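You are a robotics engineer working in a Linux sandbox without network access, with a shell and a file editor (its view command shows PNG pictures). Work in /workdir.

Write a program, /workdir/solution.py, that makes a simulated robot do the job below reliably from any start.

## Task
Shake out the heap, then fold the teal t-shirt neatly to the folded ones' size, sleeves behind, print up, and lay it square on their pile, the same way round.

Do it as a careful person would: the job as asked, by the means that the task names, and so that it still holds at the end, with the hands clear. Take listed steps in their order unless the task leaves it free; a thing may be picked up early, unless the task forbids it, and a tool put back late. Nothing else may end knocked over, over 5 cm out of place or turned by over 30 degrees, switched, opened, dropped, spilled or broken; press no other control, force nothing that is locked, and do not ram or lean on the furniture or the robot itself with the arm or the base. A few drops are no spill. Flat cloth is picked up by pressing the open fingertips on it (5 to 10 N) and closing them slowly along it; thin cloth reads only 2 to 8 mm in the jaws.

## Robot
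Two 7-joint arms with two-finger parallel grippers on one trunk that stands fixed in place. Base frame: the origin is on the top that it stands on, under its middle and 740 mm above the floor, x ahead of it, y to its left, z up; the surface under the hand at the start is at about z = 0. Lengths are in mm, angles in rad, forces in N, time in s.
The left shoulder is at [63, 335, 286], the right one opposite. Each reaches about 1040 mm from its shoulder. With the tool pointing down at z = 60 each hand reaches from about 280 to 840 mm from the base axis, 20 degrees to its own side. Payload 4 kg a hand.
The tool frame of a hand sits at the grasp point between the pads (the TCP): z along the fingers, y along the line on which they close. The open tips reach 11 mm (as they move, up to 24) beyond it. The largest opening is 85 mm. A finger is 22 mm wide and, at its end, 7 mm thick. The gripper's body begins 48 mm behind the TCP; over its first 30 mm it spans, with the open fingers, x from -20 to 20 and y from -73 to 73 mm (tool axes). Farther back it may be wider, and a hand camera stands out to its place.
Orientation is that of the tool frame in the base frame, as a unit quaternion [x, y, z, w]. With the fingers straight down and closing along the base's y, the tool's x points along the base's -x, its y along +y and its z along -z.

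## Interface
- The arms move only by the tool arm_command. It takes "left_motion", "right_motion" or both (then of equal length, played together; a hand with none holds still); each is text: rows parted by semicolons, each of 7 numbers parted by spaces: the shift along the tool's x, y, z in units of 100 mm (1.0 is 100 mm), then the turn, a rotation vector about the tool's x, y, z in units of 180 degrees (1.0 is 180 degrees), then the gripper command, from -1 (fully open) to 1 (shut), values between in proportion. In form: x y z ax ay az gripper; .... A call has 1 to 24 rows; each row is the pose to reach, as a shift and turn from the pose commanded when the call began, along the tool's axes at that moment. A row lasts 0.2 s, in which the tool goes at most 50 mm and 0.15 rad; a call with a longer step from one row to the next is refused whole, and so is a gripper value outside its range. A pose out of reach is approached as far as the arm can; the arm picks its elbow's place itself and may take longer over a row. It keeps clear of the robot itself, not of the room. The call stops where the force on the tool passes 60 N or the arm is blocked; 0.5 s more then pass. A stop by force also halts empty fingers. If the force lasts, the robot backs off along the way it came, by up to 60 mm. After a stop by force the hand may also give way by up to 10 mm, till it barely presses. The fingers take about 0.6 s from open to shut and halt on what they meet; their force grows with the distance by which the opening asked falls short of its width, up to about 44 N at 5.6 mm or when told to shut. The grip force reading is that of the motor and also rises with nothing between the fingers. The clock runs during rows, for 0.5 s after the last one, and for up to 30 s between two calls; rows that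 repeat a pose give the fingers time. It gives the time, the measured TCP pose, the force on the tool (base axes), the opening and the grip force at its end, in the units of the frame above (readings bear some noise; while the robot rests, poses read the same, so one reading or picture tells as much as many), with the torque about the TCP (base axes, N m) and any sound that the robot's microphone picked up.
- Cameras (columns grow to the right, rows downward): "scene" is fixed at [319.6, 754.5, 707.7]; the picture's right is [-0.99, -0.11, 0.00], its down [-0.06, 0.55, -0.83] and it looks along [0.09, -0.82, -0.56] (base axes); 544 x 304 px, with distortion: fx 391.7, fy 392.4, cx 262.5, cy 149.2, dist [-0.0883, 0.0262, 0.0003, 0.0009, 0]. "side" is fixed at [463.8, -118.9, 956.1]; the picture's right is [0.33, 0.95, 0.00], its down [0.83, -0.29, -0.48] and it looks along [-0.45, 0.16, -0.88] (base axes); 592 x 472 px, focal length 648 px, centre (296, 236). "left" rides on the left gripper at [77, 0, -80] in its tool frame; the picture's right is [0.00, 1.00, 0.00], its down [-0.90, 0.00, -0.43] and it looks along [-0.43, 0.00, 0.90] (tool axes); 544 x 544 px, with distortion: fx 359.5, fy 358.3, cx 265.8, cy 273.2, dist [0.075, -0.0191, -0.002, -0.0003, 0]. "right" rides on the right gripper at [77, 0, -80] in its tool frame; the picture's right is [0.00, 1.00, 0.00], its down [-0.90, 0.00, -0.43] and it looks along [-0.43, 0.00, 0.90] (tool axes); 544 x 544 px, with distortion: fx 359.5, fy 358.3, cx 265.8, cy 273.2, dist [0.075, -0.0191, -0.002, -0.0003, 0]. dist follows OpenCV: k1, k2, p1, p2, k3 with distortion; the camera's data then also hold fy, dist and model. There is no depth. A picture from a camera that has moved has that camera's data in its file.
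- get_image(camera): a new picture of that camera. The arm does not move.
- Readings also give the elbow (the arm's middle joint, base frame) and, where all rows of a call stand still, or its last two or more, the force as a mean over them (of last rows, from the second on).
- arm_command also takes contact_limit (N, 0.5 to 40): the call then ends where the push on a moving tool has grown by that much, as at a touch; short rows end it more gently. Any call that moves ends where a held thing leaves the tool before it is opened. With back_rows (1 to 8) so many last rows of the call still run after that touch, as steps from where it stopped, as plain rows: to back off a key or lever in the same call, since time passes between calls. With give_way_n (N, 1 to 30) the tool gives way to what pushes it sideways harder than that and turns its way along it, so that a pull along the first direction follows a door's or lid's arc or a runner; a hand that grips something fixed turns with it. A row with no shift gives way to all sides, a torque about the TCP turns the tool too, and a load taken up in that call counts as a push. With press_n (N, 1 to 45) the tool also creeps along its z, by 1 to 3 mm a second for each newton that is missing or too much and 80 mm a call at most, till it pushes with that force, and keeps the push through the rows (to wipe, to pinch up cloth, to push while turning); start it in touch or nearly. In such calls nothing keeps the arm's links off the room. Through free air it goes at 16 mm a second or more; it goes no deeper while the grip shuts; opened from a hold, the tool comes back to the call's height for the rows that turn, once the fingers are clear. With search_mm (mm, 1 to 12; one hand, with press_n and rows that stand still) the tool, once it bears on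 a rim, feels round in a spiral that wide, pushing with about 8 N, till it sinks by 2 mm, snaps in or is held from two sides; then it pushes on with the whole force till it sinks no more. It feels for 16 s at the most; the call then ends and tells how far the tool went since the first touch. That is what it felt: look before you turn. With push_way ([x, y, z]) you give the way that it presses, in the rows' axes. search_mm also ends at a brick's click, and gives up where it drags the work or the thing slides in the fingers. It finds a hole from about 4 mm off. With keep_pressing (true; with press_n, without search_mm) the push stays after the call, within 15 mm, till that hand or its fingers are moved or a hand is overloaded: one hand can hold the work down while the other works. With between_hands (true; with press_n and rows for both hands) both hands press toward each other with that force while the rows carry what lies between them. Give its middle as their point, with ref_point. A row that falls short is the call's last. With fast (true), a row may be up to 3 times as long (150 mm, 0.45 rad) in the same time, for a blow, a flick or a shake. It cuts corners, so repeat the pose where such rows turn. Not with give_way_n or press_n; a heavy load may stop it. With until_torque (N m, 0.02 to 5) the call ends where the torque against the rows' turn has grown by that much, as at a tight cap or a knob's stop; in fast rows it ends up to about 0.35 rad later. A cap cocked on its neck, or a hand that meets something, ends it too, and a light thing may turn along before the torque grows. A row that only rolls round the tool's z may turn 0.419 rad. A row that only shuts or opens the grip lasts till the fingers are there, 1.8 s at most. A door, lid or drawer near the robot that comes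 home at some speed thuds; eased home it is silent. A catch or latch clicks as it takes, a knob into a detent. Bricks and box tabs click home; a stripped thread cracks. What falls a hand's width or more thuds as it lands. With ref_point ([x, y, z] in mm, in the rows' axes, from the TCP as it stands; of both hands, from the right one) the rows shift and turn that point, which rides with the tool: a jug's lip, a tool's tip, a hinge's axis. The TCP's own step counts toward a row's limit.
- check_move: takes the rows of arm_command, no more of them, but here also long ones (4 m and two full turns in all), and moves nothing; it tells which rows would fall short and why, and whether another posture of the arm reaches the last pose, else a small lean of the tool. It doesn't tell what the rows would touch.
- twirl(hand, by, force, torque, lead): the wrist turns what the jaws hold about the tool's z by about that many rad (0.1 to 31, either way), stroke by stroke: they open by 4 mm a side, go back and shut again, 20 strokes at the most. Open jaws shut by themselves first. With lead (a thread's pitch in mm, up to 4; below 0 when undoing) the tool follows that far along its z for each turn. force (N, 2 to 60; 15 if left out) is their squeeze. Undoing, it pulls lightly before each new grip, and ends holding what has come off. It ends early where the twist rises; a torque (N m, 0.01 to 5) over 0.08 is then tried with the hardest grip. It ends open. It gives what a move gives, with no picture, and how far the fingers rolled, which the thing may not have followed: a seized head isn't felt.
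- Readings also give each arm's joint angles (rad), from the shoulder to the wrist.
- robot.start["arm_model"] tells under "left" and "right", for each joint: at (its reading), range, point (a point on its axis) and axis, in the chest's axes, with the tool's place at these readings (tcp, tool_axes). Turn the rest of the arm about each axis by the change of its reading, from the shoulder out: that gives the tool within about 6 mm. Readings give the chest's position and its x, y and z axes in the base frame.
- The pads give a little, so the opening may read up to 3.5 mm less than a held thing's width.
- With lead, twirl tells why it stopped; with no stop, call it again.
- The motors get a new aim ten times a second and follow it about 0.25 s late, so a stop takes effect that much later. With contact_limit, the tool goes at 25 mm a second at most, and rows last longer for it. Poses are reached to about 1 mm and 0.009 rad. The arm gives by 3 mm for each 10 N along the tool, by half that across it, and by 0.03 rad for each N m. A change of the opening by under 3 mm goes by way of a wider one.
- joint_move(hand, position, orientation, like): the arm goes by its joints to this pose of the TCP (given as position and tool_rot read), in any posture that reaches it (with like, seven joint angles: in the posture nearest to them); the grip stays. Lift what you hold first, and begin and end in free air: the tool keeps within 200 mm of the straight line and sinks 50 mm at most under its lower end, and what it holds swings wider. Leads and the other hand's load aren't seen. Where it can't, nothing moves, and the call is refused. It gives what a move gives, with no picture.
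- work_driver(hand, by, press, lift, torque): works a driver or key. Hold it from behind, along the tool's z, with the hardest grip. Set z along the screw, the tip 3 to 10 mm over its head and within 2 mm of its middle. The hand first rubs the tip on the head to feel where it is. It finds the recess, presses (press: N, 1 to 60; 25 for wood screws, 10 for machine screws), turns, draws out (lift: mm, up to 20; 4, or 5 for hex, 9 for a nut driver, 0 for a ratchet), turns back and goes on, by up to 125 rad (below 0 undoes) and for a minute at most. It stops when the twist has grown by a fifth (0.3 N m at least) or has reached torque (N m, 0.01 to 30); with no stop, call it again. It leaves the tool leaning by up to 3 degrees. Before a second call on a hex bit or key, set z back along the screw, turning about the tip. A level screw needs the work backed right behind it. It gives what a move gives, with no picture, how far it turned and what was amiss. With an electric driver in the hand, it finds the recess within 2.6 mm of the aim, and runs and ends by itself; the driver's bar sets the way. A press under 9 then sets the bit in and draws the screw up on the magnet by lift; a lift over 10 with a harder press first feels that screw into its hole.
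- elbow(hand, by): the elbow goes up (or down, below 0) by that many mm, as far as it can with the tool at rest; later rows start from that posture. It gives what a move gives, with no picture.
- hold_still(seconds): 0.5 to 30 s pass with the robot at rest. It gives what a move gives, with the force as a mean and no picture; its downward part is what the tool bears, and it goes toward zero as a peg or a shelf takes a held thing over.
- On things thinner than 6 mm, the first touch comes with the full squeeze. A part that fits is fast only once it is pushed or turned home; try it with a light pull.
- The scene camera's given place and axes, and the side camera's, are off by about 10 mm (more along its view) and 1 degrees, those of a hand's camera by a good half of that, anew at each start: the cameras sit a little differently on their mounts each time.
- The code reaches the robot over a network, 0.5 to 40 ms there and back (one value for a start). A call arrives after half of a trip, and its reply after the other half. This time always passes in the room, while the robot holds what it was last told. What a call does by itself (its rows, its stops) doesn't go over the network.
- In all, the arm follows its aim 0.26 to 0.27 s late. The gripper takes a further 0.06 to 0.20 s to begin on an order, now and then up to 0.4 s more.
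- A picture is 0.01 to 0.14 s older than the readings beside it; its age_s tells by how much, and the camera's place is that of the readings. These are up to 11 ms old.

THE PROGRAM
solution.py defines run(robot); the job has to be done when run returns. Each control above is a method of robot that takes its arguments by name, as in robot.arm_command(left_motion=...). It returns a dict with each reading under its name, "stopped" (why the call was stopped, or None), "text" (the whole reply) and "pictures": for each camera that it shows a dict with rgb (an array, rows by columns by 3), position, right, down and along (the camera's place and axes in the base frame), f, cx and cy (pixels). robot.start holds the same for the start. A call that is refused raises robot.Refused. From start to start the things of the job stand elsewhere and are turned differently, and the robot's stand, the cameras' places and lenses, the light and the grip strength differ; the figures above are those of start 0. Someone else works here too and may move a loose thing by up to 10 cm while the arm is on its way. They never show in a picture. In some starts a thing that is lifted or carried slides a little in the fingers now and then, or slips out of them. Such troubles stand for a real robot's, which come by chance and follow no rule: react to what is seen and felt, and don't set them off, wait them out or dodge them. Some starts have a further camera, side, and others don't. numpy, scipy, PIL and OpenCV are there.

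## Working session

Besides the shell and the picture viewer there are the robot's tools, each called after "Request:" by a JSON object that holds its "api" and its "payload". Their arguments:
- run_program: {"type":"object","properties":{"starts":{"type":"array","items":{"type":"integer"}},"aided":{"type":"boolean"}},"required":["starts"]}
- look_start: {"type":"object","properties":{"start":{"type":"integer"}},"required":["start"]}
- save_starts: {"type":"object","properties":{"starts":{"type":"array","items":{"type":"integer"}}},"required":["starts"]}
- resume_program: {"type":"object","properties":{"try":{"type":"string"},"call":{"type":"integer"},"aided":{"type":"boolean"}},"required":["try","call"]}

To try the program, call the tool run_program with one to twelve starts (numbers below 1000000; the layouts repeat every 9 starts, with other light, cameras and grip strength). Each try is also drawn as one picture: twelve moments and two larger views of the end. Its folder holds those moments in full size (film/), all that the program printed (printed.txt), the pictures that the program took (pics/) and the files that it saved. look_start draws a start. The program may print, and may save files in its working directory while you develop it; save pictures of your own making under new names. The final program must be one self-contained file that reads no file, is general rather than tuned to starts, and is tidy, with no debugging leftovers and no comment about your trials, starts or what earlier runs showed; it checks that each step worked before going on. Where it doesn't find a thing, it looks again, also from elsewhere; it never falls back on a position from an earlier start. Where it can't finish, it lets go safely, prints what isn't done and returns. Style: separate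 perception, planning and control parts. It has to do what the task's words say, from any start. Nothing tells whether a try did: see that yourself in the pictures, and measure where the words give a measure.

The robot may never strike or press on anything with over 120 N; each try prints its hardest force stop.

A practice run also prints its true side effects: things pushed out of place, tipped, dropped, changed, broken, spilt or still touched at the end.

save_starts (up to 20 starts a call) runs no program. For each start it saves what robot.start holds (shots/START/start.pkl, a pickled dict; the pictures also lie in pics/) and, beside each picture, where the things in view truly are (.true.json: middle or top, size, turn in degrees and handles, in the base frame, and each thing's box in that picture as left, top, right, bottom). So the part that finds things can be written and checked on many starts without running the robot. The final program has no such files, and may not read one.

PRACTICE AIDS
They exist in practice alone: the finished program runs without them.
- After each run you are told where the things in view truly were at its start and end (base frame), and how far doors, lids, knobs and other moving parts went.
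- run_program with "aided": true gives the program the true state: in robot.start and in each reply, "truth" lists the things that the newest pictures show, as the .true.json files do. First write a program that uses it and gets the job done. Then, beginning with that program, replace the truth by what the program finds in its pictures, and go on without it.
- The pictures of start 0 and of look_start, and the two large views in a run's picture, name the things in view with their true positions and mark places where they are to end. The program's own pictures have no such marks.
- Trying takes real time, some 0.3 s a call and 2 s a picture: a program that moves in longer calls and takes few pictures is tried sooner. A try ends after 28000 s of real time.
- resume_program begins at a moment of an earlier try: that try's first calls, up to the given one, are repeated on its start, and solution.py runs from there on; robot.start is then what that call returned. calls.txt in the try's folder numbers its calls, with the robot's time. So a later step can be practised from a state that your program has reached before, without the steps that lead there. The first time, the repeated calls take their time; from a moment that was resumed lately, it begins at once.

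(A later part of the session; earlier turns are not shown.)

```bash
cd /workdir; ls; wc -l src/*.py; cat tools/build.sh; cat src/a_head.py src/c_arms.py
```

```text
core.py
data.pkl
exp
exp1.py
exp2.py
old
pics
runs
shots
solution.py
src
start0
tools
view
   48 src/a_head.py
  186 src/b_see.py
  185 src/b_shirt.py
  185 src/c_arms.py
  344 src/d_plan.py
  111 src/dev.py
   17 src/dev_draw.py
    6 src/dev_log.py
  171 src/e_control.py
  251 src/f_task.py
 1504 total
#!/bin/bash
# build.sh [dev|final] [extra file]
cd /workdir
cat src/a_head.py src/b_see.py src/b_shirt.py src/c_arms.py src/d_plan.py src/e_control.py src/f_task.py > core.py
if [ "$1" = final ]; then cp core.py solution.py; else cat core.py src/dev_log.py src/dev_draw.py src/dev.py $2 > solution.py; fi
python3 -c "exec(open('solution.py').read())"
"""Shake out the teal t-shirt, fold it like the folded ones and lay it on their pile.

Lengths are in mm and angles in degrees, in the robot's base frame. A hand's pose is the
vector [x, y, z, yaw, lean_x, lean_y, opening]: at yaw -180 the jaws close along y and the hand
camera is on the far side; the lean tells which way and how far the wrist tips from upright.
"""
import functools
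import itertools
import re
from dataclasses import dataclass

import cv2
import numpy as np
from scipy import ndimage, optimize
from scipy.spatial.transform import Rotation

HANDS = ("left", "right")
SIDES = {"left": 1, "right": -1}


class Trouble(Exception):
    """A step did not work as planned."""


class Missed(Trouble):
    """A pinch caught no cloth; the shirt still lies as it did."""


def heading(angle):
    return np.array([np.cos(np.radians(angle)), np.sin(np.radians(angle))])


def bearing(vector):
    return float(np.degrees(np.arctan2(vector[1], vector[0])))


def wrap(angle, period=360):
    return (angle + period / 2) % period - period / 2


def across(vector):
    return np.array([-vector[1], vector[0]])


def distance(a, b):
    return float(np.linalg.norm(np.subtract(a, b)))


# ------------------------------------------------------------------ planning: arms

FRONT_WALL, RIGHT_WALL = 728, -432
SHELF_EDGE = np.array([515, 685])
POLE = np.array([[20, 0, 50, 60], [-20, 0, 170, 35], [-60, 0, 290, 35], [-100, 0, 410, 35]])
HAND_BALLS = np.array([[0, 0, -10, 20], [0, 28, -65, 30], [0, -28, -65, 30], [0, 0, -125, 45],
                       [0, 0, -190, 45], [0, 0, -250, 48], [0, 0, -310, 50],
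                       [80, 0, -88, 22], [62, 0, -175, 32]])
FINGER_REACH = 24
ELBOW_BALL, ELBOW_BULGE = 9, 48
ELBOW_EASY_Y, ELBOW_LAST_Y = -275, -315
ELBOW_Y = {"left": 335, "right": -225}


def pose(point, z, yaw=-180, lean=(0, 0), opening=0):
    return np.array([point[0], point[1], z, yaw, lean[0], lean[1], opening], float)


def tool_axes(poses):
    flat = np.radians(np.reshape(poses, (-1, 7)))
    zero = np.zeros(len(flat))
    tilt = Rotation.from_rotvec(np.c_[-flat[:, 5], flat[:, 4], zero])
    turn = Rotation.from_rotvec(np.c_[zero, zero, flat[:, 3]])
    axes = (tilt * turn).as_matrix() @ np.diag([-1.0, 1.0, -1.0])
    return axes.reshape(np.shape(poses)[:-1] + (3, 3))


def tips_at(point, z, yaw, lean, opening=0):
    """The pose that puts the fingertips at this point and height."""
    result = pose(point, z, yaw, lean, opening)
    result[:3] -= FINGER_REACH * tool_axes(result)[:, 2]
    return result


def fingertips(at):
    return at[:3] + FINGER_REACH * tool_axes(at)[:, 2]


def shifted(start, shift, opening=None):
    result = np.array(start, float)
    result[:3] += shift
    if opening is not None:
        result[6] = opening
    return result


def legs(routes, first, end=None):
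    return {hand: route[first:end] for hand, route in routes.items()}


def subdivide(routes, step, turn):
    """Fills in the hands' routes (arrays [..., waypoint, 7]) in step with each other."""
    spans = {hand: np.diff(route, axis=-2) for hand, route in routes.items()}
    sizes = [np.maximum(np.linalg.norm(span[..., :3], axis=-1) / step,
                        np.linalg.norm(span[..., 3:6], axis=-1) / turn) for span in spans.values()]
    counts = np.max([size.reshape(-1, size.shape[-1]).max(0) for size in sizes], axis=0)
    counts = np.maximum(np.ceil(counts), 1).astype(int)
    leg = np.repeat(np.arange(len(counts)), counts)
    part = np.concatenate([np.arange(1, n + 1) / n for n in counts])[:, None]
    return {hand: routes[hand][..., leg, :] + part * spans[hand][..., leg, :] for hand in routes}


class Arm:
    """Kinematics of one arm, for many postures at once; its body is a chain of balls."""

    def __init__(self, model, chest):
        self.rest = np.array(model["at"])
        self.limits = np.array(model["range"]).T
        self.points = np.array(model["point"]) + chest
        self.axes = np.array(model["axis"]) / np.linalg.norm(model["axis"], axis=1)[:, None]
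        self.skews = np.array([np.cross(np.eye(3), axis) for axis in self.axes])
        self.tcp = np.array(model["tcp"]) + chest
        self.tool = np.array(model["tool_axes"]).T
        self.radii = np.r_[[50] * 3, [48] * 6, [52], [44] * 3, HAND_BALLS[:, 3]]
        self.bulge = ELBOW_BULGE * (np.arange(len(self.radii)) == ELBOW_BALL)

    def forward(self, joints):
        turn = np.tile(np.eye(3), (len(joints), 1, 1))
        shift = np.zeros((len(joints), 3))
        points, axes = [], []
        for k, angle in enumerate((joints - self.rest).T[:, :, None, None]):
            points.append(turn @ self.points[k] + shift)
            axes.append(turn @ self.axes[k])
            skew = self.skews[k]
            turn = turn @ (np.eye(3) + np.sin(angle) * skew + (1 - np.cos(angle)) * (skew @ skew))
            shift = points[k] - turn @ self.points[k]
        return turn @ self.tcp + shift, turn @ self.tool, np.stack(points, 1), np.stack(axes, 1)

    def solve(self, joints, poses, rounds):
        """The nearest postures that reach the poses, and by how much they miss them."""
        wanted = tool_axes(poses)
        for left in range(rounds, -1, -1):
            tcp, tool, points, axes = self.forward(joints)
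            twist = np.cross(tool, wanted, axis=1).sum(2) / 2
            error = np.c_[(poses[:, :3] - tcp) / 300, twist]
            if left:
                rates = np.concatenate([np.cross(axes, tcp[:, None] - points) / 300, axes], 2)
                gram = rates.transpose(0, 2, 1) @ rates + 1e-3 * np.eye(6)
                change = (rates @ np.linalg.solve(gram, error[..., None]))[..., 0]
                change /= np.maximum(1, np.abs(change).max(1, keepdims=True) / 0.4)
                joints = np.clip(joints + change, self.limits[0] + 0.04, self.limits[1] - 0.04)
        return joints, 300 * np.linalg.norm(error, axis=1)

    def balls(self, joints):
        tcp, tool, points, _ = self.forward(joints)
        shoulder, elbow, wrist = (points[:, None, k] for k in (1, 3, 5))
        return np.concatenate([
            shoulder * [1, 1, 0] + np.array([50, 130, 210])[:, None] * [0, 0, 1],
            shoulder + np.linspace(0, 1, 7)[:, None] * (elbow - shoulder),
            elbow + np.linspace(0.25, 0.75, 3)[:, None] * (wrist - elbow),
            tcp[:, None] + HAND_BALLS[:, :3] @ tool.transpose(0, 2, 1)], 1)

    def follow(self, joints, paths, fixtures):
        """Balls along each path [option, step, 7], and each path's least clearance from the room
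        and from the fixtures, which are balls too."""
        joints = np.tile(joints, (len(paths), 1))
        balls, reached = [], np.ones(len(paths), bool)
        for poses in paths.transpose(1, 0, 2):
            joints, miss = self.solve(joints, poses, 3)
            reached &= miss < 6
            balls.append(self.balls(joints))
        balls = np.stack(balls, 1)
        shelf = np.linalg.norm(np.maximum(SHELF_EDGE - balls[..., ::2], 0), axis=-1)
        fixed = (np.linalg.norm(balls[..., None, :] - fixtures[:, :3], axis=-1) - fixtures[:, 3]).min(-1)
        room = np.min([FRONT_WALL - balls[..., 0], balls[..., 1] - RIGHT_WALL - self.bulge, shelf, fixed], 0)
        own = (np.linalg.norm(balls[:, :, 13:, None] - balls[:, :, None, :7], axis=-1)
               - self.radii[13:, None] - self.radii[:7]).min((1, 2, 3))
        clearance = np.minimum((room - self.radii).min((1, 2)), own)
        return balls, np.where(reached, clearance, -np.inf)

    def posture(self, target, elbow_y):
        """The posture for a pose in which the elbow stands on top, as near to this y as it can."""
        wrist = target[:3] + tool_axes(target) @ HAND_BALLS[6, :3]
        base = np.radians(bearing(wrist - self.points[1])) * self.axes[0, 2]
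        seeds = np.array([[base + swivel, 0.4, -swivel, 1.6, 0, 1.1, 0] for swivel in np.linspace(-1, 1, 21)])
        joints, miss = self.solve(seeds, np.tile(target, (len(seeds), 1)), 30)
        return joints[np.argmin(np.abs(self.forward(joints)[2][:, 3, 1] - elbow_y) + 20 * miss)]


class RoutePlanner:
    """Picks, out of several ways to do a move, the cheapest that keeps both arms clear."""

    def __init__(self, start):
        chest = np.array(start["chest position"], float)
        self.arms = {hand: Arm(start["arm_model"][hand], chest) for hand in HANDS}

    def choose(self, joints, poses, options):
        """options: for each moving hand a list of (cost, waypoints). Yields (cost, routes): first the
        cheapest pair, then others that keep the arms ever farther apart."""
        length = len(next(iter(options.values()))[0][1])
        offered = {hand: options.get(hand, [(0, [poses[hand]] * length)]) for hand in HANDS}
        routes = {hand: np.array([[poses[hand], *way] for _, way in offered[hand]]) for hand in HANDS}
        paths = subdivide(routes, 50, 17)
        balls, ranked = {}, {}
        for hand, other in (HANDS, HANDS[::-1]):
            column = np.c_[self.arms[other].balls(joints[other][None])[0, :4], [55] * 4]
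            balls[hand], clear = self.arms[hand].follow(joints[hand], paths[hand], np.r_[POLE, column])
            elbow_out = np.maximum(ELBOW_EASY_Y - balls[hand][:, :, ELBOW_BALL, 1].min(1), 0)
            costs = np.array([cost for cost, _ in offered[hand]]) + self.crowding(clear) + 0.4 * elbow_out
            ranked[hand] = [(costs[k], k) for k in np.flatnonzero(clear > 0)]
        pairs = sorted((cost_l + cost_r, i, j) for cost_l, i in ranked["left"] for cost_r, j in ranked["right"])
        reach = self.arms["left"].radii[:, None] + self.arms["right"].radii

        @functools.cache
        def gap(i, j):
            return (np.linalg.norm(balls["left"][i][:, :, None] - balls["right"][j][:, None], axis=-1) - reach).min()

        for margin in range(5, 40, 6):
            best = None
            for cost, i, j in pairs:
                if best and best[0] <= cost:
                    break
                if gap(i, j) > margin:
                    best = min(best or (np.inf,), (cost + self.crowding(gap(i, j) - 5), i, j))
            if best is None:
                return
            picks = dict(zip(HANDS, best[1:]))
            yield best[0], {hand: routes[hand][picks[hand], 1:] for hand in options}
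            pairs = [pair for pair in pairs if pair[1:] != best[1:]]

    @staticmethod
    def crowding(clearance):
        return 1.5 * np.clip(25 - clearance, 0, 25)
```

```bash
cd /workdir; cat src/b_see.py src/b_shirt.py
```

```text
# ------------------------------------------------------------------ perception: pictures

CELL = 2.0
MAP_ORIGIN = np.array([-100.0, -440.0])
MAP_POINTS = MAP_ORIGIN + CELL * np.moveaxis(np.indices((420, 600)), 0, -1)
FLOWER_FROM_NECK = 129
MOUNT_SPREAD = np.array([3, 3, 7, 0.006, 0.006, 0.006])


class View:
    """A picture of the hand camera; mount corrects the camera's place and turn on the hand."""

    def __init__(self, picture, mount=(0,) * 6):
        axes = np.array([picture["right"], picture["down"], picture["along"]], float).T
        self.position = picture["position"] + axes @ mount[:3]
        self.axes = axes @ Rotation.from_rotvec(mount[3:]).as_matrix()
        self.focal = np.array([picture["f"], picture.get("fy", picture["f"])])
        self.middle = np.array([picture["cx"], picture["cy"]])
        self.distortion = np.array(picture.get("dist", np.zeros(5)), float)
        self.rgb = picture["rgb"]

    def slopes(self, points, z):
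        local = (np.insert(np.asarray(points, float), 2, z, axis=-1) - self.position) @ self.axes
        return np.clip(local[..., :2] / np.maximum(local[..., 2:], 1), -1.2, 1.2)

    def pixels(self, points, z):
        x, y = np.moveaxis(self.slopes(points, z), -1, 0)
        k1, k2, p1, p2, k3 = self.distortion
        r2 = x * x + y * y
        radial = 1 + r2 * (k1 + r2 * (k2 + r2 * k3))
        bent = np.stack([x * radial + 2 * p1 * x * y + p2 * (r2 + 2 * x * x),
                         y * radial + 2 * p2 * x * y + p1 * (r2 + 2 * y * y)], -1)
        return bent * self.focal + self.middle

    def on_plane(self, pixel, z):
        slopes = cv2.undistortPoints((np.reshape(pixel, (1, 1, 2)) - self.middle) / self.focal,
                                     np.eye(3), self.distortion)
        ray = self.axes @ np.r_[slopes.ravel(), 1]
        return (self.position + ray * (z - self.position[2]) / ray[2])[:2]

    def sees(self, points, z):
        """Which points are in the picture and not where the open fingers show."""
        pixels, slopes = self.pixels(points, z), self.slopes(points, z)
        inside = ((pixels > 2) & (pixels < np.array(self.rgb.shape[1::-1]) - 3)).all(-1)
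        return inside & ((slopes[..., 1] < 0.12) | (np.abs(slopes[..., 0]) < 0.3)) & (slopes[..., 1] < 0.65)

    def top_view(self, z):
        """The colours on the plane at height z as a map, and which of its cells were seen."""
        pixels = self.pixels(MAP_POINTS, z).astype(np.float32)
        smooth = cv2.GaussianBlur(self.rgb.astype(np.float32), (0, 0), 0.6)
        return cv2.remap(smooth, pixels, None, cv2.INTER_LINEAR), self.sees(MAP_POINTS, z)


def is_teal(colours):
    red, green, blue = np.moveaxis(colours.astype(np.float32), -1, 0)
    return (green > 1.22 * red + 4) & (blue < 1.5 * green)


def is_pink(colours):
    red, green, blue = np.moveaxis(colours.astype(np.float32), -1, 0)
    return (red + blue > 2.16 * green + 14) & (blue > 0.88 * green) & (red > 1.1 * green)


def largest_part(mask):
    labels, count = ndimage.label(mask)
    if not count:
        return mask
    return ndimage.binary_fill_holes(labels == 1 + np.bincount(labels.ravel())[1:].argmax())


def flower_pixel(view):
    """Where the picture shows the round pink flower of a shirt other than the teal one, or None."""
    smooth = cv2.GaussianBlur(view.rgb, (0, 0), 1)
    petals = ndimage.binary_closing(is_pink(smooth), iterations=3)
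    pink = ndimage.binary_opening(ndimage.binary_fill_holes(petals), iterations=5)
    labels, _ = ndimage.label(pink)
    on_teal = np.unique(labels[ndimage.binary_dilation(ndimage.binary_opening(is_teal(smooth), iterations=4),
                                                       iterations=9)])
    pixels = np.argwhere(largest_part(pink & ~np.isin(labels, on_teal)))[:, ::-1]
    if len(pixels) < 400:
        return None
    small, large = np.linalg.eigvalsh(np.cov(pixels.T))
    return pixels.mean(0) if small > 0.5 * large else None


def calibrate(pictures):
    """The camera's mount and the flower's place, from pictures of the pile taken all round."""
    sightings = [(picture, flower_pixel(View(picture))) for picture in pictures]
    sightings = [(picture, pixel) for picture, pixel in sightings if pixel is not None]
    if len(sightings) < 3:
        return None

    def errors(guess):
        mount, flower = guess[:6] * MOUNT_SPREAD, guess[6:]
        misses = [View(picture, mount).pixels(flower[:2], flower[2]) - pixel for picture, pixel in sightings]
        return np.r_[np.ravel(misses) / 0.5, guess[:6]]

    first = View(sightings[0][0]).on_plane(sightings[0][1], 0)
    found = optimize.least_squares(errors, np.r_[np.zeros(6), first, 0])
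    return (found.x[:6] * MOUNT_SPREAD, found.x[6:]) if found.cost < 25 else None


@dataclass
class Box:
    """A rectangle on the table; length runs along its angle."""
    centre: np.ndarray
    angle: float
    length: float
    width: float

    def point(self, along, aside=0):
        return self.centre + along * heading(self.angle) + aside * heading(self.angle + 90)

    def flower(self):
        """Where the flower belongs if this is a folded shirt."""
        return self.point(self.length / 2 - FLOWER_FROM_NECK)

    def local(self, points):
        return (points - self.centre) @ np.array([heading(self.angle), heading(self.angle + 90)]).T


def side_direction(mask, near):
    """Of the four directions in which a rectangular mask's sides run, the nearest to this one."""
    _, _, angle = cv2.minAreaRect(MAP_POINTS[mask].astype(np.float32))
    return near + wrap(angle - near, 90)


def fit_box(mask, rough_angle):
    """The box of a folded shirt, squared by its two long sides."""
    points = MAP_POINTS[mask]
    box = Box(points.mean(0), rough_angle, 0, 0)
    for _ in range(4):
        along, aside = box.local(points).T
        low, high = np.percentile(along, [0.3, 99.7])
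        levels = np.linspace(low, high, 21)[3:-4]
        sides = np.array([np.percentile(aside[np.abs(along - level) < 4], [0.5, 99.5]) for level in levels])
        slope, _ = np.polyfit(levels, sides.mean(1), 1)
        box = Box(box.point((low + high) / 2, np.median(sides.mean(1))), box.angle + np.degrees(np.arctan(slope)),
                  high - low + CELL, np.median(np.diff(sides)) + CELL)
    return box


@dataclass
class Pile(Box):
    """The top folded shirt; the angle points to its neck. cloth and table are their tints."""
    cloth: np.ndarray
    table: np.ndarray


def tint_map(view, z):
    """Like the top view, but with colours as tints, which shadows hardly change."""
    colours, seen = view.top_view(z)
    red, green, blue = np.moveaxis(np.log(colours + 8), -1, 0)
    return cv2.GaussianBlur(np.dstack([red - green, blue - green]), (0, 0), 0.7), seen


def like_cloth(tint, cloth, table):
    return np.linalg.norm(tint - cloth, axis=-1) < 0.55 * distance(cloth, table)


def find_pile(view, top):
    pixel = flower_pixel(view)
    if pixel is None:
        return None
    flower = view.on_plane(pixel, top)
    tint, seen = tint_map(view, top)
    radius = np.linalg.norm(MAP_POINTS - flower, axis=-1)
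    cloth = np.median(tint[seen & (radius > 45) & (radius < 80)], axis=0)
    table = np.median(tint[seen & (radius > 180) & (radius < 260)], axis=0)
    near_cloth = like_cloth(tint, cloth, table)
    past_cloth = (tint - table) @ (cloth - table) > 0.5 * distance(cloth, table) ** 2
    for cells in (near_cloth, near_cloth | past_cloth):
        mask = largest_part(ndimage.binary_opening(cells & seen | (radius < 70), iterations=2))
        if not (ndimage.binary_dilation(mask, iterations=2) & ~seen).any():
            box = fit_box(mask, side_direction(mask, bearing(MAP_POINTS[mask].mean(0) - flower)))
            if mask.sum() * CELL ** 2 > 0.9 * box.length * box.width and distance(box.flower(), flower) < 18:
                return Pile(**vars(box), cloth=cloth, table=table)
    return None


def bare_share(view, pile, top, cover):
    """How much of the pile's top shirt shows beside the cover, which is a mask."""
    tint, seen = tint_map(view, top)
    near = np.linalg.norm(MAP_POINTS - pile.centre, axis=-1) < pile.length
    bare = ndimage.binary_opening(like_cloth(tint, pile.cloth, pile.table) & seen & near & ~cover, iterations=2)
    return largest_part(bare).sum() * CELL ** 2 / (pile.length * pile.width)
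# ------------------------------------------------------------------ perception: the shirt

# The shirt's cut as (along, aside) from the middle of its hem; the other half mirrors it.
CUT = {"hem": (0, 161), "armpit": (263, 161), "cuff": (250, 205), "sleeve": (345, 245),
       "shoulder": (397, 133), "collar": (437, 52), "nape": (422, 0)}
CUT_LENGTH = CUT["collar"][0]
CUT_FLOWER = np.array([CUT_LENGTH - FLOWER_FROM_NECK, 0])
WHOLE_FLOWER = 2000
CUT_ORIGIN = np.array([-500.0, -700.0])


def depth_map(mask, cell):
    """Distance from the mask's outline, positive inside."""
    inside, outside = (cv2.distanceTransform(part.astype(np.uint8), cv2.DIST_L2, 5) for part in (mask, ~mask))
    return cell * np.where(mask, inside - 0.5, 0.5 - outside)


def look_up(grid, origin, cell, points):
    return ndimage.map_coordinates(grid, np.moveaxis((points - origin) / cell, -1, 0), order=1, mode="nearest")


def draw_cut():
    half = np.array(list(CUT.values()), float)
    outline = (np.r_[half, half[::-1] * [1, -1]] - CUT_ORIGIN) / CELL
    return cv2.fillPoly(np.zeros((700, 700), np.uint8), [np.int32(outline[:, ::-1].round())], 1) > 0


CUT_MASK = draw_cut()
CUT_AREA = CUT_MASK.sum() * CELL ** 2
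CUT_DEPTH = depth_map(CUT_MASK, CELL)


def cut_depth(points):
    return look_up(CUT_DEPTH, CUT_ORIGIN, CELL, points)


@dataclass
class Corner:
    point: np.ndarray
    inward: np.ndarray
    angle: float


class Outline:
    """The shirt's silhouette on the table map, its corners, and what shows of its pink flower."""

    def __init__(self, mask, pink):
        self.mask = mask
        self.points = MAP_POINTS[mask]
        self.centre = self.points.mean(0)
        self.cover = len(self.points) * CELL ** 2 / CUT_AREA
        self.depths = depth_map(mask, CELL)
        self.flower_area = (pink & mask).sum() * CELL ** 2
        self.flower = MAP_POINTS[pink & mask].mean(0) if self.flower_area > 300 else None
        contours, _ = cv2.findContours(mask.astype(np.uint8), cv2.RETR_EXTERNAL, cv2.CHAIN_APPROX_NONE)
        ring = MAP_ORIGIN + CELL * max(contours, key=len)[:, 0, ::-1]
        ring = np.r_[ring, ring[:1]]
        run = np.r_[0, np.cumsum(np.linalg.norm(np.diff(ring, axis=0), axis=1))]
        self.edge = np.stack([np.interp(np.arange(0, run[-1], CELL), run, axis) for axis in ring.T], 1)
        self.span = 2 * cv2.minEnclosingCircle(self.edge.astype(np.float32))[1]
        self.corners = self.find_corners()

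    def depth(self, points):
        return look_up(self.depths, MAP_ORIGIN, CELL, np.atleast_2d(points))

    def find_corners(self, reach=15):
        legs = [np.roll(self.edge, step, 0) - self.edge for step in (reach, -reach)]
        back, ahead = (leg / np.maximum(np.linalg.norm(leg, axis=1, keepdims=True), 1e-6) for leg in legs)
        angles = np.degrees(np.arccos(np.clip((back * ahead).sum(1), -1, 1)))
        inward = (back + ahead) / np.maximum(np.linalg.norm(back + ahead, axis=1, keepdims=True), 1e-6)
        angles[self.depth(self.edge + 10 * inward) < 1] = 180
        angles = ndimage.gaussian_filter1d(angles, 1, mode="wrap")
        tips = (angles == ndimage.minimum_filter1d(angles, 2 * reach + 1, mode="wrap")) & (angles < 150)
        return [Corner(self.edge[k], inward[k], angles[k]) for k in np.flatnonzero(tips)]


def find_shirt(views, z):
    """The shirt's outline from one or more views, and the points where it may go on unseen."""
    teal = pink = seen = np.zeros(MAP_POINTS.shape[:2], bool)
    for view in views:
        colours, visible = view.top_view(z)
        teal = teal | is_teal(colours) & visible & ~seen
        pink = pink | is_pink(colours) & visible & ~seen
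        seen = seen | visible
    teal = largest_part(ndimage.binary_opening(teal))
    if teal.sum() * CELL ** 2 < 0.03 * CUT_AREA:
        return None, []
    pink = ndimage.binary_opening(pink, iterations=2) & ndimage.binary_closing(
        teal, np.ones((9, 9)), iterations=4)
    mask = largest_part(teal | ndimage.binary_dilation(pink, iterations=2))
    return Outline(mask, pink), MAP_POINTS[ndimage.binary_dilation(mask) & ~seen]


def hem_misfit(outline, frame):
    """How unlike a hem the stretch of outline across the frame's start is: a hem has no notch, two
    parallel sides lead from it to a wider part, and any print lies in line with its middle."""
    ends = [frame.point(0, side * frame.width / 2) for side in (1, -1)]
    edge = np.abs(outline.depth(np.linspace(*ends, 21)[2:-2]))
    steps = np.arange(20, 151, 10)[:, None]
    sides = min(sum(np.abs(outline.depth(end + steps * heading(frame.angle + skew))).mean() for end in ends)
                for skew in range(-18, 19, 6))
    along, aside = frame.local(outline.points).T
    bulge = np.abs(aside[along < 120]).max() - frame.width / 2
    flower = CUT_FLOWER if outline.flower is None else frame.local(outline.flower)
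    misplaced = max(abs(flower[1]) - 50, 0) + max(150 - flower[0], 0)
    if edge.max() > 60:
        return np.inf
    return 8 * (edge.max() - edge.mean()) + 2 * sides + bulge + misplaced - 0.3 * np.ptp(aside) - 300 * outline.cover


def find_hem(outline):
    """If both corners of the hem show: a frame that starts midway between them and points to the neck."""
    frames = [Box((first.point + second.point) / 2, bearing(across(second.point - first.point)), 0,
                  distance(first.point, second.point)) for first, second in itertools.permutations(outline.corners, 2)]
    rated = [(hem_misfit(outline, frame), frame) for frame in frames
             if 220 < frame.width < 360 and frame.local(outline.centre)[0] > 0]
    misfit, frame = min(rated, key=lambda pair: pair[0], default=(np.inf, None))
    return frame if misfit < -150 else None


def hem_corner(outline, hem, side):
    return min(outline.corners, key=lambda corner: distance(corner.point, hem.point(0, side * hem.width / 2)))


def sleeve_corner(outline, hem, side):
    """The most outlying corner on one side of the upper part, or None."""
    spots = [(hem.local(corner.point) * [1, side], corner) for corner in outline.corners]
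    rated = [(aside + 0.3 * along - 0.3 * corner.angle, corner) for (along, aside), corner in spots
             if along > 180 and aside > 100]
    return max(rated, key=lambda pair: pair[0], default=(0, None))[1]


def print_is_up(outline, hem):
    """Whether the print side is up at the hem; None where the chest is folded over and hides it.
    A flower that shows only in part is taken to be on a fold."""
    if outline.flower_area > WHOLE_FLOWER:
        return True
    return False if outline.flower is not None or hem.local(outline.points)[:, 0].max() > 345 else None


def side_profile(outline, frame, side):
    """How far the silhouette reaches to one side of the frame, from the hem up to the shoulder."""
    along, aside = frame.local(outline.points).T
    return np.array([np.max(side * aside[np.abs(along - level) < 12], initial=0) for level in range(25, 390, 24)])


def body_frame(outline, hem):
    """If the neck lies toward the robot and no corner of the hem is turned in: the shirt's frame,
    which starts in the middle of the hem. Otherwise None."""
    if hem is None or abs(wrap(hem.angle - 180)) > 15:
        return None
    angle = bearing(outline.centre - hem.centre)
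    body = fit_box(outline.mask & (hem.local(MAP_POINTS)[..., 0] < 235), angle)
    frame = Box(body.point(-body.length / 2), angle, 0, body.width)
    corners = [frame.point(0, side * frame.width / 2) for side in (1, -1)]
    return frame if outline.depth(corners).min() > -22 else None


def lies_ready(outline, frame):
    """Whether the shirt lies spread out flat in its frame, print down."""
    needed = [frame.point(along, side * aside) for side in (1, -1) for along, aside in (
        (20, 0), (25, 70), (35, 135), (100, 140), (200, 142), (345, 145), (370, 115), (400, 52), (398, 0))]
    stray = cut_depth(frame.local(outline.points)).min()
    return outline.cover > 0.82 and outline.flower is None and outline.depth(needed).min() > -2 and stray > -30


def neat_box(outline, angle, length, width):
    """The silhouette's box if the shirt fills it and it has about this size; otherwise None."""
    box = fit_box(outline.mask, angle)
    filled = outline.cover * CUT_AREA / (box.length * box.width)
    stray = np.abs(box.local(outline.points)[:, 1]).max() - box.width / 2
    fits = abs(box.length - length) < 0.11 * length and abs(box.width - width) < 0.14 * width
    return box if fits and filled > 0.86 and stray < 20 else None


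def find_package(outline, pile):
    """If the shirt lies folded like those on the pile, print up: its box, pointing to the neck."""
    if outline.flower_area > WHOLE_FLOWER:
        for near in (pile.angle - 10, pile.angle - 70):
            box = neat_box(outline, side_direction(outline.mask, near), pile.length + 5, pile.width + 8)
            if box and distance(box.flower(), outline.flower) < 32:
                return box
    return None
```

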